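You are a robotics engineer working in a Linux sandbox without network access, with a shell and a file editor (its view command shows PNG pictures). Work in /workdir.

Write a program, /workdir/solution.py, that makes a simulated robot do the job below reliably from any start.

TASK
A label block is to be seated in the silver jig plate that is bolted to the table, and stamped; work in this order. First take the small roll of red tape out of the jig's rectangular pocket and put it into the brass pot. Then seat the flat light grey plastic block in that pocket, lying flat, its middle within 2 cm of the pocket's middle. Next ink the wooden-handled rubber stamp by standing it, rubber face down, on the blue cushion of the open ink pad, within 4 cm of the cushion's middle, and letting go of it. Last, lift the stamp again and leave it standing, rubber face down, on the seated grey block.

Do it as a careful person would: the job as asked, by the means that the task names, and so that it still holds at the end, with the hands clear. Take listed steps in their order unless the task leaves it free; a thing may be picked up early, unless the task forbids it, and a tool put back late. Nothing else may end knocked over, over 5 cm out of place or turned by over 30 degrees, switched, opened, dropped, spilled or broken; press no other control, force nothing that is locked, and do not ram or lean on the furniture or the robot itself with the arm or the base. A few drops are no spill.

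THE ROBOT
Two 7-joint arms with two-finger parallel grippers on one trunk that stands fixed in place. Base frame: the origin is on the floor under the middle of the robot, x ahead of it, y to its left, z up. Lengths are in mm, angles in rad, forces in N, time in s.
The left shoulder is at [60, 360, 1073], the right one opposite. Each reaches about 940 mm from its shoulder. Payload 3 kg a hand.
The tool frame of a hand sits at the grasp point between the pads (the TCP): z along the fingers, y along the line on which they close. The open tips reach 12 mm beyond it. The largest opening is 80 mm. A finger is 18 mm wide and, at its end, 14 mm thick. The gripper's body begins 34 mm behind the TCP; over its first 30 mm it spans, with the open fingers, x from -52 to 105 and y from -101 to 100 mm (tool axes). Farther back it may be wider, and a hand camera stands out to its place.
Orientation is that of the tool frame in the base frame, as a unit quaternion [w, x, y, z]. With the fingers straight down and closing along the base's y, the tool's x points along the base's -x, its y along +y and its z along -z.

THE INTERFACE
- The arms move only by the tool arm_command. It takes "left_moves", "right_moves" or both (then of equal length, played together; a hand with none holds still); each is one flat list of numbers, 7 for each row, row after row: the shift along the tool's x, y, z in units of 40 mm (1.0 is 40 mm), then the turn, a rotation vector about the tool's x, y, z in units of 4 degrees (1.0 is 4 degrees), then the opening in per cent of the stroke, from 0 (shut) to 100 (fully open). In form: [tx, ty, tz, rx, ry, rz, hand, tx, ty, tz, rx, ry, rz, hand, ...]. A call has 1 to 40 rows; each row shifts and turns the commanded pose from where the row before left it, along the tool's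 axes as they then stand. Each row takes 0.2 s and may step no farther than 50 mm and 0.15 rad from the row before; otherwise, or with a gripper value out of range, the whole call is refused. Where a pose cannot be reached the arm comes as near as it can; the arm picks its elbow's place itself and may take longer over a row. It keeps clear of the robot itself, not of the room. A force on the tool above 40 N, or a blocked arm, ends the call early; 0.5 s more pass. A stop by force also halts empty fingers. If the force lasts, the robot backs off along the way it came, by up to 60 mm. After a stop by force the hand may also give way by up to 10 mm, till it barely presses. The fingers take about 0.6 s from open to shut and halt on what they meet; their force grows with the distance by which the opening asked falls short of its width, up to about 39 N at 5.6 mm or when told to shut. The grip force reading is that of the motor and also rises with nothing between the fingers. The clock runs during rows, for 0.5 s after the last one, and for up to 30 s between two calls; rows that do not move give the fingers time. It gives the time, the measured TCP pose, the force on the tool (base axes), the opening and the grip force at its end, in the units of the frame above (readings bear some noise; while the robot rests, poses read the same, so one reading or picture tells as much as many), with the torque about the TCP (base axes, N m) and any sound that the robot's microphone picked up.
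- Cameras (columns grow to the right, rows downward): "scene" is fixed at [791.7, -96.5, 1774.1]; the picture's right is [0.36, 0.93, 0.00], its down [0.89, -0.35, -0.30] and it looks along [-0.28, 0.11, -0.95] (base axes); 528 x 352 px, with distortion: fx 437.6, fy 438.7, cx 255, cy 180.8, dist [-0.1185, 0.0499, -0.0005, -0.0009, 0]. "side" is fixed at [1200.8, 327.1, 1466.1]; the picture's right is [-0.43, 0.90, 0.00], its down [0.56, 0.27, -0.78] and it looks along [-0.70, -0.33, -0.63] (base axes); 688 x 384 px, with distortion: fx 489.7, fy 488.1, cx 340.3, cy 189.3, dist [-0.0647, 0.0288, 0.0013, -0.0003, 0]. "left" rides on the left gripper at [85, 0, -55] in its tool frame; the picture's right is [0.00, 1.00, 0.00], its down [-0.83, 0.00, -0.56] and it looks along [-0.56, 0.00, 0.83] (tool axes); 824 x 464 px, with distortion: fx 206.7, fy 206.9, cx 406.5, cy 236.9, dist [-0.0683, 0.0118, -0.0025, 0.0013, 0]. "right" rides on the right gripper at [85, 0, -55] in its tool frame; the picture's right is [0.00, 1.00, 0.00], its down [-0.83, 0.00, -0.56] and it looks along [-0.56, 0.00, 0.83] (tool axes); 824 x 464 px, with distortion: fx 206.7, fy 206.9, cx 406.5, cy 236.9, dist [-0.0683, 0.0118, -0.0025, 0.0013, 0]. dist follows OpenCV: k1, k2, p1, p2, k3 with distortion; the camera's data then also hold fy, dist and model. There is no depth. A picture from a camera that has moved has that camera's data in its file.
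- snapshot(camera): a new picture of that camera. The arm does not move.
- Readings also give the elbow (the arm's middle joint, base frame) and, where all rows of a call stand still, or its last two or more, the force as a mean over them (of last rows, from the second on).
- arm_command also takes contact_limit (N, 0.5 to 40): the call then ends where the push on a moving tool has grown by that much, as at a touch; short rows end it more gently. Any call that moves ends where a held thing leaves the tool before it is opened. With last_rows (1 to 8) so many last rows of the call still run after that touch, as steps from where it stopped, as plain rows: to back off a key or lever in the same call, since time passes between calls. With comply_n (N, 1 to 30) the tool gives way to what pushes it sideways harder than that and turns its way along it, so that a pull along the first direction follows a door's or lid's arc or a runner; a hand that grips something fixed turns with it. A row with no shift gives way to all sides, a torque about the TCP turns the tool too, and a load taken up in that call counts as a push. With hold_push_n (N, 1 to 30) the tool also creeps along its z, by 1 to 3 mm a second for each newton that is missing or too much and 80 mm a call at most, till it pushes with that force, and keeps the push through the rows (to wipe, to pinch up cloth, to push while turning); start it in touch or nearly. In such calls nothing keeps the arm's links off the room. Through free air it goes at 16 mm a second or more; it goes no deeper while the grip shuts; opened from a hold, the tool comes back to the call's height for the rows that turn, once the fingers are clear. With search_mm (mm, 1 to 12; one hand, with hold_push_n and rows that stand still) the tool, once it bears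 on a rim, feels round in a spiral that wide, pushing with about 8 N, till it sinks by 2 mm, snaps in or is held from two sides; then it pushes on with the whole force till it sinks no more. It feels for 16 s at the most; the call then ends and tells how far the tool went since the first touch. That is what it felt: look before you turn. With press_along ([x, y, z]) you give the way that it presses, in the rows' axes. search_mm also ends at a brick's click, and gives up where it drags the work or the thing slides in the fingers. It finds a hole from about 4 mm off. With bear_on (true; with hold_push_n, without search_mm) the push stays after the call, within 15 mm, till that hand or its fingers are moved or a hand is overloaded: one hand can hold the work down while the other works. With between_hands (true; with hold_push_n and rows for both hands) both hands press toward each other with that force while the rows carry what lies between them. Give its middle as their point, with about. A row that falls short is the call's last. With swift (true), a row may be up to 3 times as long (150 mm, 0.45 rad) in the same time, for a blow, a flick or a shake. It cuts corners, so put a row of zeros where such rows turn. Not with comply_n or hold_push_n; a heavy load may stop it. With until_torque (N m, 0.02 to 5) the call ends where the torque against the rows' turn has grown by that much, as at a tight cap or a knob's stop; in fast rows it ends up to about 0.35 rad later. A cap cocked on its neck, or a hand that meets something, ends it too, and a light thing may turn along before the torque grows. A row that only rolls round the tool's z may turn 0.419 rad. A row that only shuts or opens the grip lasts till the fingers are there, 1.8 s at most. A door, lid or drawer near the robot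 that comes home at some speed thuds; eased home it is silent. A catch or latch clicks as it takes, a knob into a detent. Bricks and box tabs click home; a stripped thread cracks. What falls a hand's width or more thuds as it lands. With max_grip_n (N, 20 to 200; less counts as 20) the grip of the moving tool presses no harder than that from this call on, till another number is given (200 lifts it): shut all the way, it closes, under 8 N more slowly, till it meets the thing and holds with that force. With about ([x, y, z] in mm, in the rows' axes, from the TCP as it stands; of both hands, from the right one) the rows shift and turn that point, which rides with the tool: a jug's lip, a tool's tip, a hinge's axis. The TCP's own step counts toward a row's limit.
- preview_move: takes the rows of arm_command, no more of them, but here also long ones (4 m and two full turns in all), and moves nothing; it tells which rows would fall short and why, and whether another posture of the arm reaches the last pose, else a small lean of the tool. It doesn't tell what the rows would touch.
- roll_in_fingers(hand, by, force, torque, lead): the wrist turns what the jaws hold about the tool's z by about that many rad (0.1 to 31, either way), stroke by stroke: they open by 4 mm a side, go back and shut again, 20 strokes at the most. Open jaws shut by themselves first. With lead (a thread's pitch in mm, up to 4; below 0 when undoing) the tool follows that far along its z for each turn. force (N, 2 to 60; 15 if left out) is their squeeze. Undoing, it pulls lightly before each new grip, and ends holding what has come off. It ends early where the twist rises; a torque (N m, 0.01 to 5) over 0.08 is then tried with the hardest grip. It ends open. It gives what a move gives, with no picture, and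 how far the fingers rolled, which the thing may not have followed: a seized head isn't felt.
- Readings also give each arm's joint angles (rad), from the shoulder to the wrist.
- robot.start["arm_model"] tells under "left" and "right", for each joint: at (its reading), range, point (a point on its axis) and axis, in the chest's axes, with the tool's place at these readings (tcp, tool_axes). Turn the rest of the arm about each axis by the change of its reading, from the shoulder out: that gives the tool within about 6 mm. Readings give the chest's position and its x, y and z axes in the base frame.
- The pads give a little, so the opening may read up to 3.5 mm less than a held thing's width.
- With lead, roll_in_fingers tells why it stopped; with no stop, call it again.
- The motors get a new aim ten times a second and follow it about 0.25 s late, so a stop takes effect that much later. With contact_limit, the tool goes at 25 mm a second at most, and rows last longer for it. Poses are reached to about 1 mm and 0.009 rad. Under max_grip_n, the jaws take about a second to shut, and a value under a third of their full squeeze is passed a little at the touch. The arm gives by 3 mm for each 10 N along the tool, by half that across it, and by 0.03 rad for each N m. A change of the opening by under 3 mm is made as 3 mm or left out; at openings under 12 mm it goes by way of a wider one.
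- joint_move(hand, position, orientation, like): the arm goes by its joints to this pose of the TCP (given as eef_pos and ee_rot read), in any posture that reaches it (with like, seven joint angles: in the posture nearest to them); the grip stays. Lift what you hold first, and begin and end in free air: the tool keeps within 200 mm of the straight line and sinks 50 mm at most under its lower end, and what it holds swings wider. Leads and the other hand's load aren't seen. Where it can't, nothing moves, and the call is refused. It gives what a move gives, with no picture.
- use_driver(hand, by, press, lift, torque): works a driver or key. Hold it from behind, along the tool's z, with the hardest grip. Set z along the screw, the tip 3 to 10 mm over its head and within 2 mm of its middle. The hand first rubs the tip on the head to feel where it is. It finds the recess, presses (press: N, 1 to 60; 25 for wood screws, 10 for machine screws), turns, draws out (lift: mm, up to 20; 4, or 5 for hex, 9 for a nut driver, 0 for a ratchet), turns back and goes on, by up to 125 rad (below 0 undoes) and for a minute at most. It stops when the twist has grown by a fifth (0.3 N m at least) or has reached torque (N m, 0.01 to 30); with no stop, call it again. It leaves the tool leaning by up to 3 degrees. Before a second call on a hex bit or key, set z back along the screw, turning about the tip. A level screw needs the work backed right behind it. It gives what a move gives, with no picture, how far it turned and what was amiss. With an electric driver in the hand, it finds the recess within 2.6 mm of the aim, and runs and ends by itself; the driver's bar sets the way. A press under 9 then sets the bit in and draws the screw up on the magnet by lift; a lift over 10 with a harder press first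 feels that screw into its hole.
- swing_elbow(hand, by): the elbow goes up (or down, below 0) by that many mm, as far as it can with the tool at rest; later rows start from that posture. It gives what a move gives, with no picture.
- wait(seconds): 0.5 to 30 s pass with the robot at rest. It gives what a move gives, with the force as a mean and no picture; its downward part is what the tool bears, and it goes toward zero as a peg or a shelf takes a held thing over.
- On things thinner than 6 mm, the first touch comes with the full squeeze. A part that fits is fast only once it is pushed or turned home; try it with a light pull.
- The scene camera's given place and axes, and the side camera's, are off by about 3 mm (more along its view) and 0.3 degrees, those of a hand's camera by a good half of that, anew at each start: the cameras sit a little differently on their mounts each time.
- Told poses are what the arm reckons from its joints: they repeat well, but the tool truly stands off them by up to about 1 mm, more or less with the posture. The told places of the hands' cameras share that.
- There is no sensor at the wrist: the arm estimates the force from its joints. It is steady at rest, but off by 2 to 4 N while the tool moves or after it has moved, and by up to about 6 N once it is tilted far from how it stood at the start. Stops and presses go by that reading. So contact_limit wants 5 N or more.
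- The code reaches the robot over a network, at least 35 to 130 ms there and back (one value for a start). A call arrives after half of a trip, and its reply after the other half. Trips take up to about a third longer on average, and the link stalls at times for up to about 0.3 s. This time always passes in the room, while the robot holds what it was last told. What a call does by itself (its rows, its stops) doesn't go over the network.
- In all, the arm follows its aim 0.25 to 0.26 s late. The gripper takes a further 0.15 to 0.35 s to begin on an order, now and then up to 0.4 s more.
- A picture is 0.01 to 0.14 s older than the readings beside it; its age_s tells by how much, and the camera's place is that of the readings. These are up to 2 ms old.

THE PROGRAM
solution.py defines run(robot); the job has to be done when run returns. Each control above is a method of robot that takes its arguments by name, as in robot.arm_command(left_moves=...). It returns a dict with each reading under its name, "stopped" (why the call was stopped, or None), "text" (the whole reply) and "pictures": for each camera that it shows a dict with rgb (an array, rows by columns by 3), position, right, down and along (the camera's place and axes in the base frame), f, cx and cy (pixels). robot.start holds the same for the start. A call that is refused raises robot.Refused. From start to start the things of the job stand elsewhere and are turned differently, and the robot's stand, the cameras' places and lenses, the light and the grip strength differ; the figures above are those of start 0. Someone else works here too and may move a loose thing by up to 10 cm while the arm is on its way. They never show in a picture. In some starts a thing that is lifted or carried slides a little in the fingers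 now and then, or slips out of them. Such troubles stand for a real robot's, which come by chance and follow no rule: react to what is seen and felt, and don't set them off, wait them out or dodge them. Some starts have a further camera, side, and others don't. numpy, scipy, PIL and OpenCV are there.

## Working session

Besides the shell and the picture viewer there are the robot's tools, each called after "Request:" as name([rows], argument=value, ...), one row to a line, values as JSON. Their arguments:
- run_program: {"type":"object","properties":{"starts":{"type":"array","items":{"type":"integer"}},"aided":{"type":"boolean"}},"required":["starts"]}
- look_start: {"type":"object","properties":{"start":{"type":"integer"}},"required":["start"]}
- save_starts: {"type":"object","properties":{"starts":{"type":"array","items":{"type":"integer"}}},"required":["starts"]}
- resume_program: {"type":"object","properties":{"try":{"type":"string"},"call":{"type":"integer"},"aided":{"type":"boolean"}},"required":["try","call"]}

Start 0 reads:
time_s: 0.0
left_eef_pos: [522.0, 224.1, 1137.0]
left_ee_rot: [0.0, 0.0, 1.0, 0.0]
left_force: [0.0, 0.0, 0.0]
left_ft_torque: [0.0, 0.0, 0.0]
left_finger_gap: 80.0
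left_grasp_force: 0.0
left_joint angles: [0.154, -0.243, 0.12, 2.166, 0.031, 1.218, 0.26]
left_elbow: [62.0, 350.0, 1399.0]
right_eef_pos: [577.8, -277.8, 1080.0]
right_ee_rot: [0.0, 0.0, 1.0, 0.0]
right_force: [0.0, 0.0, 0.0]
right_ft_torque: [0.0, 0.0, 0.0]
right_finger_gap: 80.0
right_grasp_force: 0.1
right_joint angles: [0.068, -0.075, 0.087, 2.135, 0.007, 1.082, 0.152]
right_elbow: [117.0, -349.0, 1393.7]
chest position: [0.1, -0.0, 1073.1]
chest axes: [[1.0, -0.0002, 0.0], [0.0002, 1.0, 0.0], [0.0, 0.0, 1.0]]
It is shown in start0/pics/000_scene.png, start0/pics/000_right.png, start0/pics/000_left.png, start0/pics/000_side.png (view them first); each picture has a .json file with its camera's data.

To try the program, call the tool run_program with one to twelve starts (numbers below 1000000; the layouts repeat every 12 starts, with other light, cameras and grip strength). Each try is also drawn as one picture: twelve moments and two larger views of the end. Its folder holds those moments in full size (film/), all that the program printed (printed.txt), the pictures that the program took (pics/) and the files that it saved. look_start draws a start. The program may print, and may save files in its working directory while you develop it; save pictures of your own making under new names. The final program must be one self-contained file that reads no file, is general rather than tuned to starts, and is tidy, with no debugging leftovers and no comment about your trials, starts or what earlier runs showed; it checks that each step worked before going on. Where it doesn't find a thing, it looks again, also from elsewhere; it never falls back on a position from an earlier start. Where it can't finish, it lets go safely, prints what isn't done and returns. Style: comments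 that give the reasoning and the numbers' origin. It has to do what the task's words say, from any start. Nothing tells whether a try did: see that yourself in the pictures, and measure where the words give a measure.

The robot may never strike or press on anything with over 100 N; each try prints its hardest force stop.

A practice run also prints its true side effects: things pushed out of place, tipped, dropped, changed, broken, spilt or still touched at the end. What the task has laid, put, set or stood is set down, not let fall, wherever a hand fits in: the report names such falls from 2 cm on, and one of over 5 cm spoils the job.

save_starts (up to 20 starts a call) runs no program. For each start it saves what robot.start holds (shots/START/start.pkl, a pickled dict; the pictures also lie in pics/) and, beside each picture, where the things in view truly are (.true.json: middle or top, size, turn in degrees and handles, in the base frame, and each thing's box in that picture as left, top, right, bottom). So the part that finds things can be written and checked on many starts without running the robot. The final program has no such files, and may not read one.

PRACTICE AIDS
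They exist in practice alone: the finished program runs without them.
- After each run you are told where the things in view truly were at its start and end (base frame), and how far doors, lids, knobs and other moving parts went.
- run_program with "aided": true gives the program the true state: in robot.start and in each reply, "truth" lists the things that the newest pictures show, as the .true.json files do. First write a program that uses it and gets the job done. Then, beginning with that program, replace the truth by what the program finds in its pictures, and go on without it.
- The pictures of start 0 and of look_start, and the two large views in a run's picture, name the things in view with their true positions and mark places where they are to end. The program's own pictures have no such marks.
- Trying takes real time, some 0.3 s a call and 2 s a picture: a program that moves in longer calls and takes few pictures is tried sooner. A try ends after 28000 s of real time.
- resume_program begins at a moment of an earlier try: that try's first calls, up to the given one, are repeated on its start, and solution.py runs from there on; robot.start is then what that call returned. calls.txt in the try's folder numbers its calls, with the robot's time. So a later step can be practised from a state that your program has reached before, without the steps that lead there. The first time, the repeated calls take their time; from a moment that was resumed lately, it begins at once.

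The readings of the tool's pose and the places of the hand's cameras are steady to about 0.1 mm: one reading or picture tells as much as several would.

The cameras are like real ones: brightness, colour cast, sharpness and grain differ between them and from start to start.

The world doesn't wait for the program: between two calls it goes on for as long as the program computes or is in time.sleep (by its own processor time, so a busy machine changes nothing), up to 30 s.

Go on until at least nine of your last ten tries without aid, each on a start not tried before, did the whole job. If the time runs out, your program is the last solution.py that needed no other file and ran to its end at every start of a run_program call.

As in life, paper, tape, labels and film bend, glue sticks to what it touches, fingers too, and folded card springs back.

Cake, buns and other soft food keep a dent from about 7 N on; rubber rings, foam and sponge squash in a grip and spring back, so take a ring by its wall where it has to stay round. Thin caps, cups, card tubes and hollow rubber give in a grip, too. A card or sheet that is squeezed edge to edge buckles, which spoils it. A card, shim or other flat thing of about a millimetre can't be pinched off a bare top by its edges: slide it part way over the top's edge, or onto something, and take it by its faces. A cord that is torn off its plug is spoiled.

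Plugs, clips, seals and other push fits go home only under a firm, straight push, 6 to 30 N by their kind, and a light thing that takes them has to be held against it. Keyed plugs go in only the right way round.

```bash
cd /workdir; ls -laR . | head -50; cat start0/pics/*.json; nproc; free -g; python3 -c "import cv2, numpy, scipy; print(cv2.__version__, numpy.__version__, scipy.__version__)"
```

```text
.:
total 16
drwxr-xr-x  4 agent agent 4096 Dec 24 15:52 .
drwxr-xr-x 22 root  root  4096 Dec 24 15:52 ..
drwxr-xr-x  2 agent agent 4096 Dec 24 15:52 pics
drwxr-xr-x  3 agent agent 4096 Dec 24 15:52 start0

./pics:
total 8
drwxr-xr-x 2 agent agent 4096 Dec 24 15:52 .
drwxr-xr-x 4 agent agent 4096 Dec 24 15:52 ..

./start0:
total 12
drwxr-xr-x 3 agent agent 4096 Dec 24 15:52 .
drwxr-xr-x 4 agent agent 4096 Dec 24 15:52 ..
drwxr-xr-x 2 agent agent 4096 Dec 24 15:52 pics

./start0/pics:
total 1528
drwxr-xr-x 2 agent agent   4096 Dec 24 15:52 .
drwxr-xr-x 3 agent agent   4096 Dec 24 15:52 ..
-rw-r--r-- 1 agent agent    272 Jan  1  1970 000_left.json
-rw-r--r-- 1 agent agent 473745 Jan  1  1970 000_left.png
-rw-r--r-- 1 agent agent    274 Jan  1  1970 000_right.json
-rw-r--r-- 1 agent agent 418746 Jan  1  1970 000_right.png
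-rw-r--r-- 1 agent agent    273 Jan  1  1970 000_scene.json
-rw-r--r-- 1 agent agent 282976 Jan  1  1970 000_scene.png
-rw-r--r-- 1 agent agent    276 Jan  1  1970 000_side.json
-rw-r--r-- 1 agent agent 353851 Jan  1  1970 000_side.png
{"position": [437.5, 223.3, 1191.8], "right": [0.0011, 1.0, 0.0001], "down": [0.8256, -0.001, 0.5643], "along": [0.5643, -0.0006, -0.8256], "f": 206.7, "cx": 406.5, "cy": 236.9, "fy": 206.9, "dist": [-0.0683, 0.0118, -0.0025, 0.0013, 0], "model": "radial", "age_s": 0.029}{"position": [492.6, -279.1, 1135.4], "right": [0.0015, 1.0, -0.0001], "down": [0.8255, -0.0012, 0.5644], "along": [0.5644, -0.001, -0.8255], "f": 206.7, "cx": 406.5, "cy": 236.9, "fy": 206.9, "dist": [-0.0683, 0.0118, -0.0025, 0.0013, 0], "model": "radial", "age_s": 0.021}{"position": [791.7, -96.5, 1774.1], "right": [0.3646, 0.9312, 0.0], "down": [0.889, -0.3481, -0.2974], "along": [-0.2769, 0.1084, -0.9548], "f": 437.6, "cx": 255.0, "cy": 180.8, "fy": 438.7, "dist": [-0.1185, 0.0499, -0.0005, -0.0009, 0], "model": "radial", "age_s": 0.12}{"position": [1200.8, 327.1, 1466.1], "right": [-0.4292, 0.9032, 0.0], "down": [0.5648, 0.2684, -0.7804], "along": [-0.7048, -0.3349, -0.6253], "f": 489.7, "cx": 340.3, "cy": 189.3, "fy": 488.1, "dist": [-0.0647, 0.0288, 0.0013, -0.0003, 0], "model": "radial", "age_s": 0.083}2
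               total        used        free      shared  buff/cache   available
Mem:               3           0           3           0           0           3
Swap:              0           0           0
4.12.0 2.3.5 1.16.1
```

View /workdir/start0/pics/000_scene.png

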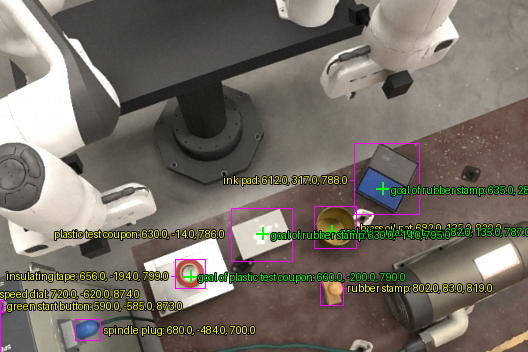

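View /workdir/start0/pics/000_side.png

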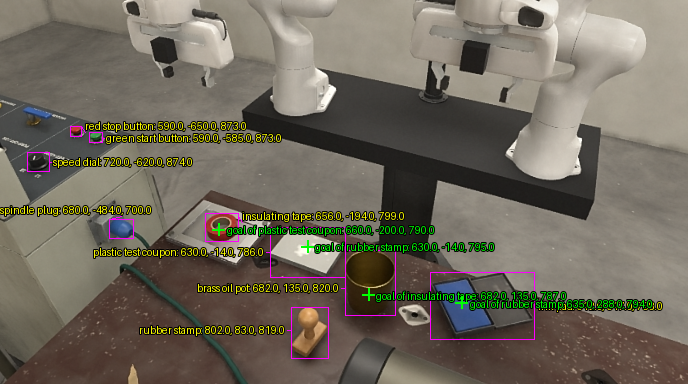

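View /workdir/start0/pics/000_left.png

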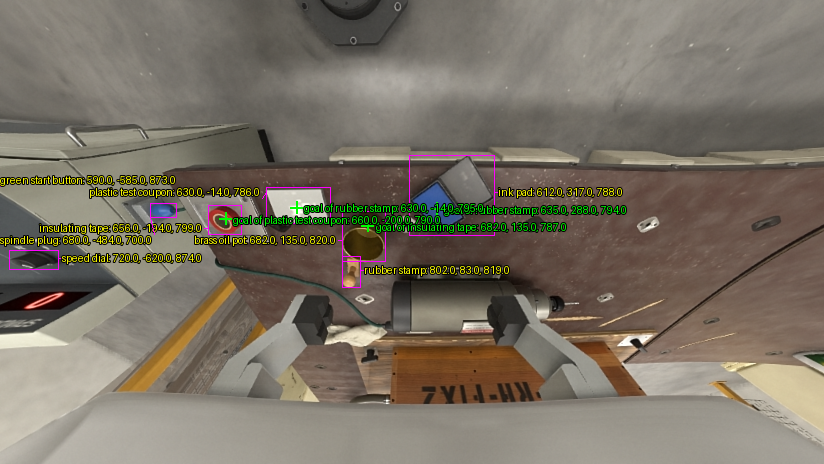

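View /workdir/start0/pics/000_right.png

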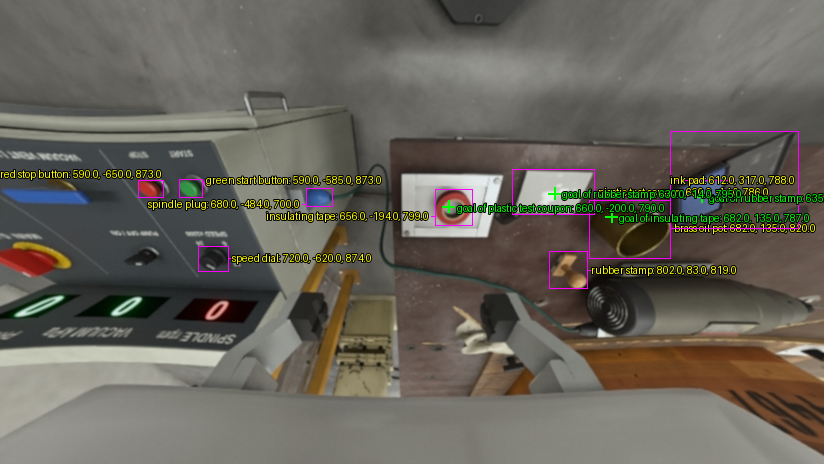

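Request:
save_starts(starts=[0,1,2,3,4,5,6,7,8,9,10,11,12,13,14,15,16,17,18,19])

```text
shots/0: start.pkl, pics/000_scene.true.json, pics/000_right.true.json, pics/000_left.true.json, pics/000_side.true.json
shots/1: start.pkl, pics/000_scene.true.json, pics/000_right.true.json, pics/000_left.true.json, pics/000_side.true.json
shots/2: start.pkl, pics/000_scene.true.json, pics/000_right.true.json, pics/000_left.true.json, pics/000_side.true.json
shots/3: start.pkl, pics/000_scene.true.json, pics/000_right.true.json, pics/000_left.true.json, pics/000_side.true.json
shots/4: start.pkl, pics/000_scene.true.json, pics/000_right.true.json, pics/000_left.true.json, pics/000_side.true.json
shots/5: start.pkl, pics/000_scene.true.json, pics/000_right.true.json, pics/000_left.true.json, pics/000_side.true.json
shots/6: start.pkl, pics/000_scene.true.json, pics/000_right.true.json, pics/000_left.true.json, pics/000_side.true.json
shots/7: start.pkl, pics/000_scene.true.json, pics/000_right.true.json, pics/000_left.true.json, pics/000_side.true.json
shots/8: start.pkl, pics/000_scene.true.json, pics/000_right.true.json, pics/000_left.true.json, pics/000_side.true.json
shots/9: start.pkl, pics/000_scene.true.json, pics/000_right.true.json, pics/000_left.true.json, pics/000_side.true.json
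shots/10: start.pkl, pics/000_scene.true.json, pics/000_right.true.json, pics/000_left.true.json, pics/000_side.true.json
shots/11: start.pkl, pics/000_scene.true.json, pics/000_right.true.json, pics/000_left.true.json, pics/000_side.true.json
shots/12: start.pkl, pics/000_scene.true.json, pics/000_right.true.json, pics/000_left.true.json, pics/000_side.true.json
shots/13: start.pkl, pics/000_scene.true.json, pics/000_right.true.json, pics/000_left.true.json, pics/000_side.true.json
shots/14: start.pkl, pics/000_scene.true.json, pics/000_right.true.json, pics/000_left.true.json, pics/000_side.true.json
shots/15: start.pkl, pics/000_scene.true.json, pics/000_right.true.json, pics/000_left.true.json, pics/000_side.true.json
shots/16: start.pkl, pics/000_scene.true.json, pics/000_right.true.json, pics/000_left.true.json, pics/000_side.true.json
shots/17: start.pkl, pics/000_scene.true.json, pics/000_right.true.json, pics/000_left.true.json, pics/000_side.true.json
shots/18: start.pkl, pics/000_scene.true.json, pics/000_right.true.json, pics/000_left.true.json, pics/000_side.true.json
shots/19: start.pkl, pics/000_scene.true.json, pics/000_right.true.json, pics/000_left.true.json, pics/000_side.true.json
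```

```bash
cd /workdir; ls shots/0 shots/0/pics shots/1/pics; cat shots/0/pics/000_scene.true.json; echo; cat shots/0/pics/000_right.true.json; echo; python3 -c "
import pickle
s=pickle.load(open('shots/0/start.pkl','rb'))
for k,v in s.items():
    if k=='pictures':
        for c,p in v.items(): print(c,{a:(b if a!='rgb' else b.shape) for a,b in p.items()})
    else: print(k,repr(v))
"
```

```text
shots/0:
pics
start.pkl

shots/0/pics:
000_left.json
000_left.png
000_left.true.json
000_right.json
000_right.png
000_right.true.json
000_scene.json
000_scene.png
000_scene.true.json
000_side.json
000_side.png
000_side.true.json

shots/1/pics:
000_left.json
000_left.png
000_left.true.json
000_right.json
000_right.png
000_right.true.json
000_scene.json
000_scene.png
000_scene.true.json
000_side.json
000_side.png
000_side.true.json
{"time_s": 0.0, "things": [{"name": "insulating tape", "centre": [656.0, -194.0, 799.0], "size": [62.0, 62.0, 19.0], "yaw": 28.0, "tilt": 0, "foot_top_z": [790.0, 809.0], "box": [175, 259, 205, 288]}, {"name": "brass oil pot", "centre": [682.0, 135.0, 820.0], "size": [84.0, 82.0, 80.0], "yaw": 138.0, "tilt": 0, "foot_top_z": [780.0, 860.0], "box": [314, 206, 356, 248]}, {"name": "plastic test coupon", "centre": [630.0, -14.0, 786.0], "size": [120.0, 80.0, 12.0], "yaw": -90.0, "tilt": 0, "foot_top_z": [780.0, 792.0], "box": [231, 208, 292, 261]}, {"name": "pocket of the coupon jig", "top": [660.0, -200.0, 790.0], "size": [124.0, 84.0], "yaw": -90.0}, {"name": "rubber stamp", "centre": [802.0, 83.0, 819.0], "size": [62.0, 32.0, 78.0], "yaw": -7.0, "tilt": 0, "foot_top_z": [780.0, 858.0], "handles": [[802.0, 83.0, 841.0]], "box": [320, 274, 343, 305]}, {"name": "ink pad", "top": [635.0, 288.0, 794.0], "size": [96.0, 58.0], "yaw": 38.0}, {"name": "green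 start button", "centre": [590.0, -585.0, 873.0], "handles": [[590.0, -585.0, 878.0]], "moves": "slides", "axis": [0.0, 0.0, -1.0], "now": -0.0, "shut_open": [0.0, 5.0], "box": [-10, 300, 3, 312]}, {"name": "ink pad", "centre": [612.0, 317.0, 788.0], "size": [110.0, 144.0, 16.0], "yaw": 38.0, "tilt": 0, "foot_top_z": [780.0, 796.0], "box": [354, 143, 419, 214]}, {"name": "speed dial", "centre": [720.0, -620.0, 874.0], "handles": [[720.0, -620.0, 880.0]], "moves": "turns", "axis": [0.0, 0.0, -1.0], "pivot": [720.0, -620.0, 864.0], "now": 90.0, "shut_open": [0.0, 270.0], "box": [-9, 364, 4, 367]}, {"name": "red stop button", "centre": [590.0, -650.0, 873.0], "handles": [[590.0, -650.0, 878.0]], "moves": "slides", "axis": [0.0, 0.0, -1.0], "now": -0.0, "shut_open": [0.0, 5.0]}, {"name": "spindle plug", "centre": [680.0, -484.0, 700.0], "size": [40.0, 40.0, 66.0], "yaw": 180.0, "tilt": 90, "foot_top_z": [680.0, 720.0], "box": [75, 319, 100, 340]}]}
{"time_s": 0.0, "things": [{"name": "insulating tape", "centre": [656.0, -194.0, 799.0], "size": [62.0, 62.0, 19.0], "yaw": 28.0, "tilt": 0, "foot_top_z": [790.0, 809.0], "box": [435, 189, 472, 225]}, {"name": "brass oil pot", "centre": [682.0, 135.0, 820.0], "size": [84.0, 82.0, 80.0], "yaw": 138.0, "tilt": 0, "foot_top_z": [780.0, 860.0], "box": [589, 200, 670, 258]}, {"name": "plastic test coupon", "centre": [630.0, -14.0, 786.0], "size": [120.0, 80.0, 12.0], "yaw": -90.0, "tilt": 0, "foot_top_z": [780.0, 792.0], "box": [512, 169, 594, 214]}, {"name": "pocket of the coupon jig", "top": [660.0, -200.0, 790.0], "size": [124.0, 84.0], "yaw": -90.0}, {"name": "rubber stamp", "centre": [802.0, 83.0, 819.0], "size": [62.0, 32.0, 78.0], "yaw": -7.0, "tilt": 0, "foot_top_z": [780.0, 858.0], "handles": [[802.0, 83.0, 841.0]], "box": [549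, 251, 587, 288]}, {"name": "ink pad", "top": [635.0, 288.0, 794.0], "size": [96.0, 58.0], "yaw": 38.0}, {"name": "green start button", "centre": [590.0, -585.0, 873.0], "handles": [[590.0, -585.0, 878.0]], "moves": "slides", "axis": [0.0, 0.0, -1.0], "now": -0.0, "shut_open": [0.0, 5.0], "box": [179, 179, 202, 197]}, {"name": "ink pad", "centre": [612.0, 317.0, 788.0], "size": [110.0, 144.0, 16.0], "yaw": 38.0, "tilt": 0, "foot_top_z": [780.0, 796.0], "box": [670, 131, 798, 228]}, {"name": "speed dial", "centre": [720.0, -620.0, 874.0], "handles": [[720.0, -620.0, 880.0]], "moves": "turns", "axis": [0.0, 0.0, -1.0], "pivot": [720.0, -620.0, 864.0], "now": 90.0, "shut_open": [0.0, 270.0], "box": [198, 246, 228, 271]}, {"name": "red stop button", "centre": [590.0, -650.0, 873.0], "handles": [[590.0, -650.0, 878.0]], "moves": "slides", "axis": [0.0, 0.0, -1.0], "now": -0.0, "shut_open": [0.0, 5.0], "box": [138, 180, 163, 197]}, {"name": "spindle plug", "centre": [680.0, -484.0, 700.0], "size": [40.0, 40.0, 66.0], "yaw": 180.0, "tilt": 90, "foot_top_z": [680.0, 720.0], "box": [306, 188, 332, 206]}]}
stopped None
text 'time_s: 0.0\nleft_eef_pos: [522.0, 224.1, 1137.0]\nleft_ee_rot: [0.0, 0.0, 1.0, 0.0]\nleft_force: [0.0, 0.0, 0.0]\nleft_ft_torque: [0.0, 0.0, 0.0]\nleft_finger_gap: 80.0\nleft_grasp_force: 0.0\nleft_joint angles: [0.154, -0.243, 0.12, 2.166, 0.031, 1.218, 0.26]\nleft_elbow: [62.0, 350.0, 1399.0]\nright_eef_pos: [577.8, -277.8, 1080.0]\nright_ee_rot: [0.0, 0.0, 1.0, 0.0]\nright_force: [0.0, 0.0, 0.0]\nright_ft_torque: [0.0, 0.0, 0.0]\nright_finger_gap: 80.0\nright_grasp_force: 0.1\nright_joint angles: [0.068, -0.075, 0.087, 2.135, 0.007, 1.082, 0.152]\nright_elbow: [117.0, -349.0, 1393.7]\nchest position: [0.1, -0.0, 1073.1]\nchest axes: [[1.0, -0.0002, 0.0], [0.0002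, 1.0, 0.0], [0.0, 0.0, 1.0]]'
time_s 0.0
left_eef_pos [522.0, 224.1, 1137.0]
left_ee_rot [0.0, 0.0, 1.0, 0.0]
left_force [0.0, 0.0, 0.0]
left_ft_torque [0.0, 0.0, 0.0]
left_finger_gap 80.0
left_grasp_force 0.0
left_joint angles [0.154, -0.243, 0.12, 2.166, 0.031, 1.218, 0.26]
left_elbow [62.0, 350.0, 1399.0]
right_eef_pos [577.8, -277.8, 1080.0]
right_ee_rot [0.0, 0.0, 1.0, 0.0]
right_force [0.0, 0.0, 0.0]
right_ft_torque [0.0, 0.0, 0.0]
right_finger_gap 80.0
right_grasp_force 0.1
right_joint angles [0.068, -0.075, 0.087, 2.135, 0.007, 1.082, 0.152]
right_elbow [117.0, -349.0, 1393.7]
chest position [0.1, -0.0, 1073.1]
chest axes [[1.0, -0.0002, 0.0], [0.0002, 1.0, 0.0], [0.0, 0.0, 1.0]]
scene {'position': array([ 791.7,  -96.5, 1774.1]), 'right': array([0.3646, 0.9312, 0.    ]), 'down': array([ 0.889 , -0.3481, -0.2974]), 'along': array([-0.2769,  0.1084, -0.9548]), 'f': 437.6, 'cx': 255.0, 'cy': 180.8, 'fy': 438.7, 'dist': array([-0.1185,  0.0499, -0.0005, -0.0009,  0.    ]), 'model': 'radial', 'age_s': 0.12, 'rgb': (352, 528, 3)}
right {'position': array([ 492.6, -279.1, 1135.4]), 'right': array([ 1.5e-03,  1.0e+00, -1.0e-04]), 'down': array([ 0.8255, -0.0012,  0.5644]), 'along': array([ 0.5644, -0.001 , -0.8255]), 'f': 206.7, 'cx': 406.5, 'cy': 236.9, 'fy': 206.9, 'dist': array([-0.0683,  0.0118, -0.0025,  0.0013,  0.    ]), 'model': 'radial', 'age_s': 0.021, 'rgb': (464, 824, 3)}
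left {'position': array([ 437.5,  223.3, 1191.8]), 'right': array([1.1e-03, 1.0e+00, 1.0e-04]), 'down': array([ 0.8256, -0.001 ,  0.5643]), 'along': array([ 5.643e-01, -6.000e-04, -8.256e-01]), 'f': 206.7, 'cx': 406.5, 'cy': 236.9, 'fy': 206.9, 'dist': array([-0.0683,  0.0118, -0.0025,  0.0013,  0.    ]), 'model': 'radial', 'age_s': 0.029, 'rgb': (464, 824, 3)}
side {'position': array([1200.8,  327.1, 1466.1]), 'right': array([-0.4292,  0.9032,  0.    ]), 'down': array([ 0.5648,  0.2684, -0.7804]), 'along': array([-0.7048, -0.3349, -0.6253]), 'f': 489.7, 'cx': 340.3, 'cy': 189.3, 'fy': 488.1, 'dist': array([-0.0647,  0.0288,  0.0013, -0.0003,  0.    ]), 'model': 'radial', 'age_s': 0.083, 'rgb': (384, 688, 3)}
arm_model {'left': {'at': [0.15429, -0.2433, 0.12025, 2.16578, 0.03072, 1.21737, 0.26023], 'range': [[-2.86234, 2.86234], [-1.72788, 1.72788], [-2.86234, 2.86234], [0.10472, 3.03687], [-2.86234, 2.86234], [-0.57596, 3.12414], [-3.64774, 2.07694]], 'point': [[60.0, 360.0, 0.0], [60.0, 360.0, 0.0], [-15.2, 371.7, 306.7], [61.8, 349.7, 326.4], [436.9, 247.2, 271.0], [436.9, 247.2, 271.0], [521.9, 224.5, 164.0]], 'axis': [[0.0, 0.0, -1.0], [0.1536, 0.9881, 0.0], [0.2381, -0.037, -0.9705], [0.2675, 0.9631, 0.0289], [-0.9067, 0.2415, 0.3459], [0.2573, 0.9663, 0.0], [-0.0002, 0.0001, 1.0]], 'slides': [False, False, False, False, False, False, False], 'tcp': [521.9, 224.5, 64.0], 'tool_axes': [[-1.0, 0.0, -0.0002], [0.0, 1.0, -0.0001], [0.0002, -0.0001, -1.0]]}, 'right': {'at': [0.06807, -0.07557, 0.08744, 2.13471, 0.00733, 1.08176, 0.15202], 'range': [[-2.86234, 2.86234], [-1.72788, 1.72788], [-2.86234, 2.86234], [0.10472, 3.03687], [-2.86234, 2.86234], [-0.57596, 3.12414], [-3.64774, 2.07694]], 'point': [[60.0, -360.0, 0.0], [60.0, -360.0, 0.0], [36.2, -361.6, 315.1], [117.5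, -348.9, 321.3], [490.8, -291.2, 213.8], [490.8, -291.2, 213.8], [577.9, -277.9, 106.9]], 'axis': [[0.0, 0.0, 1.0], [-0.068, 0.9977, 0.0], [-0.0753, -0.0051, 0.9972], [-0.1546, 0.988, -0.0066], [0.8728, 0.1334, -0.4695], [-0.1512, 0.9885, -0.0001], [0.0003, -0.0001, -1.0]], 'slides': [False, False, False, False, False, False, False], 'tcp': [577.9, -277.9, 6.9], 'tool_axes': [[-1.0, 0.0002, -0.0003], [0.0002, 1.0, -0.0001], [0.0003, -0.0001, -1.0]]}}
```

```bash
cd /workdir; cat > summ.py <<'E'
import json,glob,pickle,sys,os
for s in sorted(int(x) for x in os.listdir('shots')):
    T={}
    for f in glob.glob(f'shots/{s}/pics/*.true.json'):
        for t in json.load(open(f))['things']:
            T[t['name']+('_top' if 'top' in t else '')]=t
    st=pickle.load(open(f'shots/{s}/start.pkl','rb'))
    print('==',s,list(st['pictures']),st['left_eef_pos'],st['right_eef_pos'],st['chest position'], st['pictures']['scene']['position'],st['pictures']['scene']['rgb'].shape,st['pictures']['left']['rgb'].shape,st['pictures']['left']['f'])
    for k,t in sorted(T.items()):
        if 'moves' in t or 'plug' in k: continue
        print('   ',k,t.get('centre',t.get('top')),t['size'],t['yaw'],t.get('tilt'),t.get('foot_top_z'))
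E
python3 summ.py
```

```text
== 0 ['scene', 'right', 'left', 'side'] [522.0, 224.1, 1137.0] [577.8, -277.8, 1080.0] [0.1, -0.0, 1073.1] [ 791.7  -96.5 1774.1] (352, 528, 3) (464, 824, 3) 206.7
    brass oil pot [682.0, 135.0, 820.0] [84.0, 82.0, 80.0] 138.0 0 [780.0, 860.0]
    ink pad [612.0, 317.0, 788.0] [110.0, 144.0, 16.0] 38.0 0 [780.0, 796.0]
    ink pad_top [635.0, 288.0, 794.0] [96.0, 58.0] 38.0 None None
    insulating tape [656.0, -194.0, 799.0] [62.0, 62.0, 19.0] 28.0 0 [790.0, 809.0]
    plastic test coupon [630.0, -14.0, 786.0] [120.0, 80.0, 12.0] -90.0 0 [780.0, 792.0]
    pocket of the coupon jig_top [660.0, -200.0, 790.0] [124.0, 84.0] -90.0 None None
    rubber stamp [802.0, 83.0, 819.0] [62.0, 32.0, 78.0] -7.0 0 [780.0, 858.0]
== 1 ['scene', 'right', 'left', 'side'] [470.3, 237.8, 1167.1] [496.5, -151.0, 1138.5] [-0.0, 0.1, 1072.8] [ 510.8   36.  1833.6] (352, 528, 3) (464, 824, 3) 206.7
    brass oil pot [814.0, 12.0, 820.0] [84.0, 82.0, 80.0] -179.0 0 [780.0, 860.0]
    ink pad [625.0, 277.0, 788.0] [110.0, 144.0, 16.0] -172.0 0 [780.0, 796.0]
    ink pad_top [620.0, 313.0, 794.0] [96.0, 58.0] -172.0 None None
    insulating tape [664.0, -252.0, 799.0] [62.0, 62.0, 19.0] -23.0 0 [790.0, 809.0]
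    plastic test coupon [586.0, 109.0, 786.0] [120.0, 80.0, 12.0] -90.0 0 [780.0, 792.0]
    pocket of the coupon jig_top [660.0, -250.0, 790.0] [124.0, 84.0] -90.0 None None
    rubber stamp [737.0, 157.0, 819.0] [62.0, 32.0, 78.0] -64.0 0 [780.0, 858.0]
== 2 ['scene', 'right', 'left', 'side'] [619.7, 295.0, 1090.8] [568.9, -309.7, 1136.9] [0.0, -0.0, 1072.9] [ 905.2 -113.  1786. ] (352, 528, 3) (464, 824, 3) 206.7
    brass oil pot [808.0, -105.0, 820.0] [84.0, 82.0, 80.0] -163.0 0 [780.0, 860.0]
    drill bit collet [878.0, 543.0, 854.0] [42.0, 42.0, 74.0] 88.0 90 [833.0, 875.0]
    ink pad [653.0, 277.0, 788.0] [110.0, 144.0, 16.0] 67.0 0 [780.0, 796.0]
    ink pad_top [686.0, 263.0, 794.0] [96.0, 58.0] 67.0 None None
    insulating tape [667.0, -285.0, 799.0] [62.0, 62.0, 19.0] 95.0 0 [790.0, 809.0]
    plastic test coupon [619.0, 90.0, 786.0] [120.0, 80.0, 12.0] -90.0 0 [780.0, 792.0]
    pocket of the coupon jig_top [660.0, -300.0, 790.0] [124.0, 84.0] -90.0 None None
    rubber stamp [754.0, 98.0, 819.0] [62.0, 32.0, 78.0] -100.0 0 [780.0, 858.0]
    spindle tool [899.0, 273.0, 849.0] [138.0, 194.0, 424.0] 43.0 90 [780.0, 918.0]
== 3 ['scene', 'right', 'left', 'side'] [656.9, 183.8, 1075.8] [477.0, -197.1, 1087.3] [-0.0, -0.1, 1072.9] [ 645.1 -342.8 1729.3] (352, 528, 3) (464, 824, 3) 206.7
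    brass oil pot [665.0, 80.0, 820.0] [84.0, 82.0, 80.0] -81.0 0 [780.0, 860.0]
    ink pad [553.0, 213.0, 788.0] [110.0, 144.0, 16.0] -87.0 0 [780.0, 796.0]
    ink pad_top [517.0, 211.0, 794.0] [96.0, 58.0] -87.0 None None
    insulating tape [609.0, -232.0, 799.0] [62.0, 62.0, 19.0] -128.0 0 [790.0, 809.0]
    plastic test coupon [575.0, -56.0, 786.0] [120.0, 80.0, 12.0] -90.0 0 [780.0, 792.0]
    pocket of the coupon jig_top [610.0, -250.0, 790.0] [124.0, 84.0] -90.0 None None
    rubber stamp [773.0, 39.0, 819.0] [62.0, 32.0, 78.0] -109.0 0 [780.0, 858.0]
    spindle tool [849.0, 323.0, 849.0] [138.0, 194.0, 424.0] 43.0 90 [780.0, 918.0]
== 4 ['scene', 'right', 'left', 'side'] [573.6, 253.1, 1113.2] [561.8, -175.9, 1077.4] [0.1, 0.1, 1072.7] [ 640.5  199.6 1790.5] (352, 528, 3) (464, 824, 3) 206.7
    brass oil pot [745.0, 197.0, 820.0] [84.0, 82.0, 80.0] 11.0 0 [780.0, 860.0]
    ink pad [706.0, 343.0, 788.0] [110.0, 144.0, 16.0] 9.0 0 [780.0, 796.0]
    ink pad_top [712.0, 307.0, 794.0] [96.0, 58.0] 9.0 None None
    insulating tape [702.0, -226.0, 799.0] [62.0, 62.0, 19.0] 136.0 0 [790.0, 809.0]
    plastic test coupon [668.0, 33.0, 786.0] [120.0, 80.0, 12.0] -90.0 0 [780.0, 792.0]
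    pocket of the coupon jig_top [710.0, -200.0, 790.0] [124.0, 84.0] -90.0 None None
    rubber stamp [887.0, -9.0, 819.0] [62.0, 32.0, 78.0] 52.0 0 [780.0, 858.0]
== 5 ['scene', 'right', 'left', 'side'] [334.9, -30.5, 1152.9] [68.9, -779.6, 1104.7] [0.1, 0.0, 1073.1] [ 253.9 -473.7 1894.3] (352, 528, 3) (464, 824, 3) 206.7
    brass oil pot [531.0, -472.0, 820.0] [84.0, 82.0, 80.0] -46.0 0 [780.0, 860.0]
    ink pad_top [560.0, -189.0, 794.0] [96.0, 58.0] -159.0 None None
    insulating tape [256.0, -609.0, 799.0] [62.0, 62.0, 19.0] 52.0 0 [790.0, 809.0]
    plastic test coupon [353.0, -408.0, 786.0] [120.0, 80.0, 12.0] -135.0 0 [780.0, 792.0]
    pocket of the coupon jig_top [255.0, -608.0, 790.0] [124.0, 84.0] -135.0 None None
    rubber stamp [612.0, -522.0, 819.0] [62.0, 32.0, 78.0] -61.0 0 [780.0, 858.0]
== 6 ['scene', 'right', 'left', 'side'] [471.4, 229.0, 1171.3] [573.8, -199.9, 1161.0] [0.2, 0.0, 1073.0] [ 708.4   99.5 1862.5] (352, 528, 3) (464, 824, 3) 206.7
    brass oil pot [626.0, 147.0, 820.0] [84.0, 82.0, 80.0] -98.0 0 [780.0, 860.0]
    ink pad_top [671.0, 446.0, 794.0] [96.0, 58.0] 30.0 None None
    insulating tape [611.0, -208.0, 799.0] [62.0, 62.0, 19.0] 176.0 0 [790.0, 809.0]
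    plastic test coupon [567.0, -52.0, 786.0] [120.0, 80.0, 12.0] -90.0 0 [780.0, 792.0]
    pocket of the coupon jig_top [610.0, -200.0, 790.0] [124.0, 84.0] -90.0 None None
    rubber stamp [829.0, 102.0, 819.0] [62.0, 32.0, 78.0] 112.0 0 [780.0, 858.0]
== 7 ['scene', 'right', 'left', 'side'] [635.9, 172.9, 1099.3] [464.9, -248.6, 1153.9] [0.1, 0.2, 1073.2] [ 548.3 -265.6 1795.6] (352, 528, 3) (464, 824, 3) 206.7
    brass oil pot [778.0, 60.0, 820.0] [84.0, 82.0, 80.0] 51.0 0 [780.0, 860.0]
    ink pad [721.0, 226.0, 788.0] [110.0, 144.0, 16.0] -20.0 0 [780.0, 796.0]
    ink pad_top [709.0, 192.0, 794.0] [96.0, 58.0] -20.0 None None
    insulating tape [708.0, -319.0, 799.0] [62.0, 62.0, 19.0] 152.0 0 [790.0, 809.0]
    plastic test coupon [639.0, -114.0, 786.0] [120.0, 80.0, 12.0] -90.0 0 [780.0, 792.0]
    pocket of the coupon jig_top [710.0, -300.0, 790.0] [124.0, 84.0] -90.0 None None
    rubber stamp [737.0, -61.0, 819.0] [62.0, 32.0, 78.0] -109.0 0 [780.0, 858.0]
    spindle tool [949.0, 273.0, 849.0] [138.0, 194.0, 424.0] 43.0 90 [780.0, 918.0]
== 8 ['scene', 'right', 'left', 'side'] [557.9, 225.1, 1179.3] [507.3, -237.7, 1161.2] [0.0, -0.0, 1073.0] [ 540.4   69.6 1792.1] (352, 528, 3) (464, 824, 3) 206.7
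    brass oil pot [670.0, 100.0, 820.0] [84.0, 82.0, 80.0] -90.0 0 [780.0, 860.0]
    ink pad [678.0, 251.0, 788.0] [110.0, 144.0, 16.0] 30.0 0 [780.0, 796.0]
    ink pad_top [696.0, 220.0, 794.0] [96.0, 58.0] 30.0 None None
    insulating tape [648.0, -246.0, 799.0] [62.0, 62.0, 19.0] 135.0 0 [790.0, 809.0]
    plastic test coupon [597.0, -47.0, 786.0] [120.0, 80.0, 12.0] -90.0 0 [780.0, 792.0]
    pocket of the coupon jig_top [660.0, -250.0, 790.0] [124.0, 84.0] -90.0 None None
    rubber stamp [854.0, 10.0, 819.0] [62.0, 32.0, 78.0] 4.0 0 [780.0, 858.0]
== 9 ['scene', 'right', 'left', 'side'] [597.7, 286.2, 1134.7] [563.6, -275.7, 1176.0] [-0.1, 0.0, 1072.9] [ 868.6   91.3 1776.4] (352, 528, 3) (464, 824, 3) 206.7
    brass oil pot [715.0, 131.0, 820.0] [84.0, 82.0, 80.0] -9.0 0 [780.0, 860.0]
    ink pad [692.0, 294.0, 788.0] [110.0, 144.0, 16.0] -57.0 0 [780.0, 796.0]
    ink pad_top [662.0, 274.0, 794.0] [96.0, 58.0] -57.0 None None
    insulating tape [670.0, -281.0, 799.0] [62.0, 62.0, 19.0] -108.0 0 [790.0, 809.0]
    plastic test coupon [597.0, 117.0, 786.0] [120.0, 80.0, 12.0] -90.0 0 [780.0, 792.0]
    pocket of the coupon jig_top [660.0, -250.0, 790.0] [124.0, 84.0] -90.0 None None
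    rubber stamp [742.0, -82.0, 819.0] [62.0, 32.0, 78.0] 131.0 0 [780.0, 858.0]
    spindle tool [899.0, 323.0, 849.0] [138.0, 194.0, 424.0] 43.0 90 [780.0, 918.0]
== 10 ['scene', 'right', 'left', 'side'] [604.4, 169.2, 1081.2] [523.2, -260.1, 1094.0] [-0.1, -0.1, 1073.1] [ 827.7 -104.9 1814.6] (352, 528, 3) (464, 824, 3) 206.7
    brass oil pot [634.0, 80.0, 820.0] [84.0, 82.0, 80.0] -131.0 0 [780.0, 860.0]
    ink pad [674.0, 316.0, 788.0] [110.0, 144.0, 16.0] -159.0 0 [780.0, 796.0]
    ink pad_top [661.0, 350.0, 794.0] [96.0, 58.0] -159.0 None None
    insulating tape [660.0, -231.0, 799.0] [62.0, 62.0, 19.0] -90.0 0 [790.0, 809.0]
    plastic test coupon [612.0, -76.0, 786.0] [120.0, 80.0, 12.0] -90.0 0 [780.0, 792.0]
    pocket of the coupon jig_top [660.0, -250.0, 790.0] [124.0, 84.0] -90.0 None None
    rubber stamp [871.0, 18.0, 819.0] [62.0, 32.0, 78.0] -155.0 0 [780.0, 858.0]
    spindle tool [899.0, 323.0, 849.0] [138.0, 194.0, 424.0] 43.0 90 [780.0, 918.0]
== 11 ['scene', 'right', 'left', 'side'] [569.4, 161.1, 1117.0] [537.2, -191.3, 1096.1] [-0.1, -0.0, 1072.9] [ 717.4  311.8 2124.5] (352, 528, 3) (464, 824, 3) 206.7
    brass oil pot [729.0, 170.0, 820.0] [84.0, 82.0, 80.0] -166.0 0 [780.0, 860.0]
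    ink pad [648.0, 312.0, 788.0] [110.0, 144.0, 16.0] 0.0 0 [780.0, 796.0]
    ink pad_top [648.0, 276.0, 794.0] [96.0, 58.0] 0.0 None None
    insulating tape [717.0, -239.0, 799.0] [62.0, 62.0, 19.0] -150.0 0 [790.0, 809.0]
    plastic test coupon [647.0, -63.0, 786.0] [120.0, 80.0, 12.0] -90.0 0 [780.0, 792.0]
    pocket of the coupon jig_top [710.0, -250.0, 790.0] [124.0, 84.0] -90.0 None None
    rubber stamp [873.0, -9.0, 819.0] [62.0, 32.0, 78.0] -127.0 0 [780.0, 858.0]
== 12 ['scene', 'right', 'left', 'side'] [528.2, 246.4, 1101.4] [617.1, -293.3, 1115.2] [-0.0, -0.2, 1073.0] [ 601.8  131.1 1804.6] (352, 528, 3) (464, 824, 3) 206.7
    brass oil pot [682.0, 135.0, 820.0] [84.0, 82.0, 80.0] 138.0 0 [780.0, 860.0]
    ink pad [612.0, 317.0, 788.0] [110.0, 144.0, 16.0] 38.0 0 [780.0, 796.0]
    ink pad_top [635.0, 288.0, 794.0] [96.0, 58.0] 38.0 None None
    insulating tape [656.0, -194.0, 799.0] [62.0, 62.0, 19.0] 28.0 0 [790.0, 809.0]
    plastic test coupon [630.0, -14.0, 786.0] [120.0, 80.0, 12.0] -90.0 0 [780.0, 792.0]
    pocket of the coupon jig_top [660.0, -200.0, 790.0] [124.0, 84.0] -90.0 None None
    rubber stamp [802.0, 83.0, 819.0] [62.0, 32.0, 78.0] -7.0 0 [780.0, 858.0]
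== 13 ['scene', 'right', 'left', 'side'] [500.6, 178.5, 1086.7] [537.4, -179.2, 1136.4] [0.0, 0.1, 1073.1] [ 798.   215.8 1789.9] (352, 528, 3) (464, 824, 3) 206.7
    brass oil pot [814.0, 12.0, 820.0] [84.0, 82.0, 80.0] -179.0 0 [780.0, 860.0]
    ink pad [625.0, 277.0, 788.0] [110.0, 144.0, 16.0] -172.0 0 [780.0, 796.0]
    ink pad_top [620.0, 313.0, 794.0] [96.0, 58.0] -172.0 None None
    insulating tape [664.0, -252.0, 799.0] [62.0, 62.0, 19.0] -23.0 0 [790.0, 809.0]
    plastic test coupon [586.0, 109.0, 786.0] [120.0, 80.0, 12.0] -90.0 0 [780.0, 792.0]
    pocket of the coupon jig_top [660.0, -250.0, 790.0] [124.0, 84.0] -90.0 None None
    rubber stamp [737.0, 157.0, 819.0] [62.0, 32.0, 78.0] -64.0 0 [780.0, 858.0]
== 14 ['scene', 'right', 'left', 'side'] [628.7, 276.4, 1094.6] [597.7, -300.4, 1084.1] [-0.1, -0.0, 1073.0] [ 746.1 -174.5 1818. ] (352, 528, 3) (464, 824, 3) 206.7
    brass oil pot [808.0, -105.0, 820.0] [84.0, 82.0, 80.0] -163.0 0 [780.0, 860.0]
    drill bit collet [878.0, 543.0, 854.0] [42.0, 42.0, 74.0] 88.0 90 [833.0, 875.0]
    ink pad [653.0, 277.0, 788.0] [110.0, 144.0, 16.0] 67.0 0 [780.0, 796.0]
    ink pad_top [687.0, 263.0, 794.0] [96.0, 58.0] 67.0 None None
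    insulating tape [667.0, -285.0, 799.0] [62.0, 62.0, 19.0] 95.0 0 [790.0, 809.0]
    plastic test coupon [619.0, 90.0, 786.0] [120.0, 80.0, 12.0] -90.0 0 [780.0, 792.0]
    pocket of the coupon jig_top [660.0, -300.0, 790.0] [124.0, 84.0] -90.0 None None
    rubber stamp [754.0, 98.0, 819.0] [62.0, 32.0, 78.0] -101.0 0 [780.0, 858.0]
    spindle tool [899.0, 273.0, 849.0] [138.0, 194.0, 424.0] 43.0 90 [780.0, 918.0]
== 15 ['scene', 'right', 'left', 'side'] [506.8, 193.4, 1087.5] [606.7, -232.5, 1103.5] [-0.1, -0.1, 1072.8] [ 745.3  -19.9 1777.5] (352, 528, 3) (464, 824, 3) 206.7
    brass oil pot [665.0, 80.0, 820.0] [84.0, 82.0, 80.0] -81.0 0 [780.0, 860.0]
    ink pad [553.0, 213.0, 788.0] [110.0, 144.0, 16.0] -87.0 0 [780.0, 796.0]
    ink pad_top [517.0, 211.0, 794.0] [96.0, 58.0] -87.0 None None
    insulating tape [609.0, -232.0, 799.0] [62.0, 62.0, 19.0] -128.0 0 [790.0, 809.0]
    plastic test coupon [575.0, -56.0, 786.0] [120.0, 80.0, 12.0] -90.0 0 [780.0, 792.0]
    pocket of the coupon jig_top [610.0, -250.0, 790.0] [124.0, 84.0] -90.0 None None
    rubber stamp [773.0, 39.0, 819.0] [62.0, 32.0, 78.0] -109.0 0 [780.0, 858.0]
    spindle tool [849.0, 323.0, 849.0] [138.0, 194.0, 424.0] 43.0 90 [780.0, 918.0]
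== 16 ['scene', 'right', 'left', 'side'] [484.5, 185.7, 1081.3] [561.3, -162.3, 1081.8] [0.2, 0.1, 1073.1] [ 808.5  101.9 1792.6] (352, 528, 3) (464, 824, 3) 206.7
    brass oil pot [745.0, 197.0, 820.0] [84.0, 82.0, 80.0] 11.0 0 [780.0, 860.0]
    ink pad [706.0, 343.0, 788.0] [110.0, 144.0, 16.0] 9.0 0 [780.0, 796.0]
    ink pad_top [712.0, 307.0, 794.0] [96.0, 58.0] 9.0 None None
    insulating tape [702.0, -226.0, 799.0] [62.0, 62.0, 19.0] 136.0 0 [790.0, 809.0]
    plastic test coupon [668.0, 33.0, 786.0] [120.0, 80.0, 12.0] -90.0 0 [780.0, 792.0]
    pocket of the coupon jig_top [710.0, -200.0, 790.0] [124.0, 84.0] -90.0 None None
    rubber stamp [887.0, -9.0, 819.0] [62.0, 32.0, 78.0] 52.0 0 [780.0, 858.0]
== 17 ['scene', 'right', 'left', 'side'] [555.6, -42.2, 1085.4] [68.9, -779.9, 1094.8] [0.1, -0.0, 1073.0] [ 552.5 -575.9 1871.1] (352, 528, 3) (464, 824, 3) 206.7
    brass oil pot [531.0, -472.0, 820.0] [84.0, 82.0, 80.0] -46.0 0 [780.0, 860.0]
    ink pad [573.0, -223.0, 788.0] [110.0, 144.0, 16.0] -159.0 0 [780.0, 796.0]
    ink pad_top [560.0, -189.0, 794.0] [96.0, 58.0] -159.0 None None
    insulating tape [256.0, -609.0, 799.0] [62.0, 62.0, 19.0] 52.0 0 [790.0, 809.0]
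    plastic test coupon [353.0, -408.0, 786.0] [120.0, 80.0, 12.0] -135.0 0 [780.0, 792.0]
    pocket of the coupon jig_top [255.0, -608.0, 790.0] [124.0, 84.0] -135.0 None None
    rubber stamp [612.0, -522.0, 819.0] [62.0, 32.0, 78.0] -61.0 0 [780.0, 858.0]
== 18 ['scene', 'right', 'left', 'side'] [594.4, 317.0, 1085.1] [590.1, -273.6, 1155.9] [-0.1, 0.0, 1073.1] [ 794.5  126.1 1845.3] (352, 528, 3) (464, 824, 3) 206.7
    brass oil pot [626.0, 147.0, 820.0] [84.0, 82.0, 80.0] -98.0 0 [780.0, 860.0]
    drill bit collet [828.0, 643.0, 854.0] [42.0, 42.0, 74.0] 88.0 90 [833.0, 875.0]
    ink pad [653.0, 477.0, 788.0] [110.0, 144.0, 16.0] 31.0 0 [780.0, 796.0]
    ink pad_top [671.0, 446.0, 794.0] [96.0, 58.0] 31.0 None None
    insulating tape [611.0, -208.0, 799.0] [62.0, 62.0, 19.0] 176.0 0 [790.0, 809.0]
    plastic test coupon [567.0, -52.0, 786.0] [120.0, 80.0, 12.0] -90.0 0 [780.0, 792.0]
    pocket of the coupon jig_top [610.0, -200.0, 790.0] [124.0, 84.0] -90.0 None None
    rubber stamp [829.0, 102.0, 819.0] [62.0, 32.0, 78.0] 112.0 0 [780.0, 858.0]
    spindle tool [849.0, 373.0, 849.0] [138.0, 194.0, 424.0] 43.0 90 [780.0, 918.0]
== 19 ['scene', 'right', 'left', 'side'] [664.8, 154.9, 1087.1] [575.0, -276.6, 1123.4] [0.1, -0.1, 1072.9] [ 929.5 -183.5 1750.5] (352, 528, 3) (464, 824, 3) 206.7
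    brass oil pot [778.0, 60.0, 820.0] [84.0, 82.0, 80.0] 51.0 0 [780.0, 860.0]
    ink pad [721.0, 226.0, 788.0] [110.0, 144.0, 16.0] -20.0 0 [780.0, 796.0]
    ink pad_top [709.0, 192.0, 794.0] [96.0, 58.0] -20.0 None None
    insulating tape [708.0, -319.0, 799.0] [62.0, 62.0, 19.0] 152.0 0 [790.0, 809.0]
    plastic test coupon [639.0, -114.0, 786.0] [120.0, 80.0, 12.0] -90.0 0 [780.0, 792.0]
    pocket of the coupon jig_top [710.0, -300.0, 790.0] [124.0, 84.0] -90.0 None None
    rubber stamp [737.0, -61.0, 819.0] [62.0, 32.0, 78.0] -109.0 0 [780.0, 858.0]
    spindle tool [949.0, 273.0, 849.0] [138.0, 194.0, 424.0] 43.0 90 [780.0, 918.0]
```

```bash
cd /workdir; cat > mont.py <<'E'
import pickle,cv2,numpy as np,sys
cam=sys.argv[1]; ss=[int(x) for x in sys.argv[3:]]; n=int(sys.argv[2])
ims=[]
for s in ss:
    st=pickle.load(open(f'shots/{s}/start.pkl','rb'))
    im=st['pictures'][cam]['rgb'][:,:,::-1].copy()
    cv2.putText(im,str(s),(5,20),0,0.7,(0,255,255),2)
    ims.append(im)
while len(ims)%n: ims.append(ims[0]*0)
cv2.imwrite(f'/tmp/m_{cam}.png',np.vstack([np.hstack(ims[i:i+n]) for i in range(0,len(ims),n)]))
E
python3 mont.py scene 3 0 1 2 3 4 5 6 7 8 9 10 11;python3 mont.py right 2 0 1 2 3 4 5
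```

```text
(no output)
```

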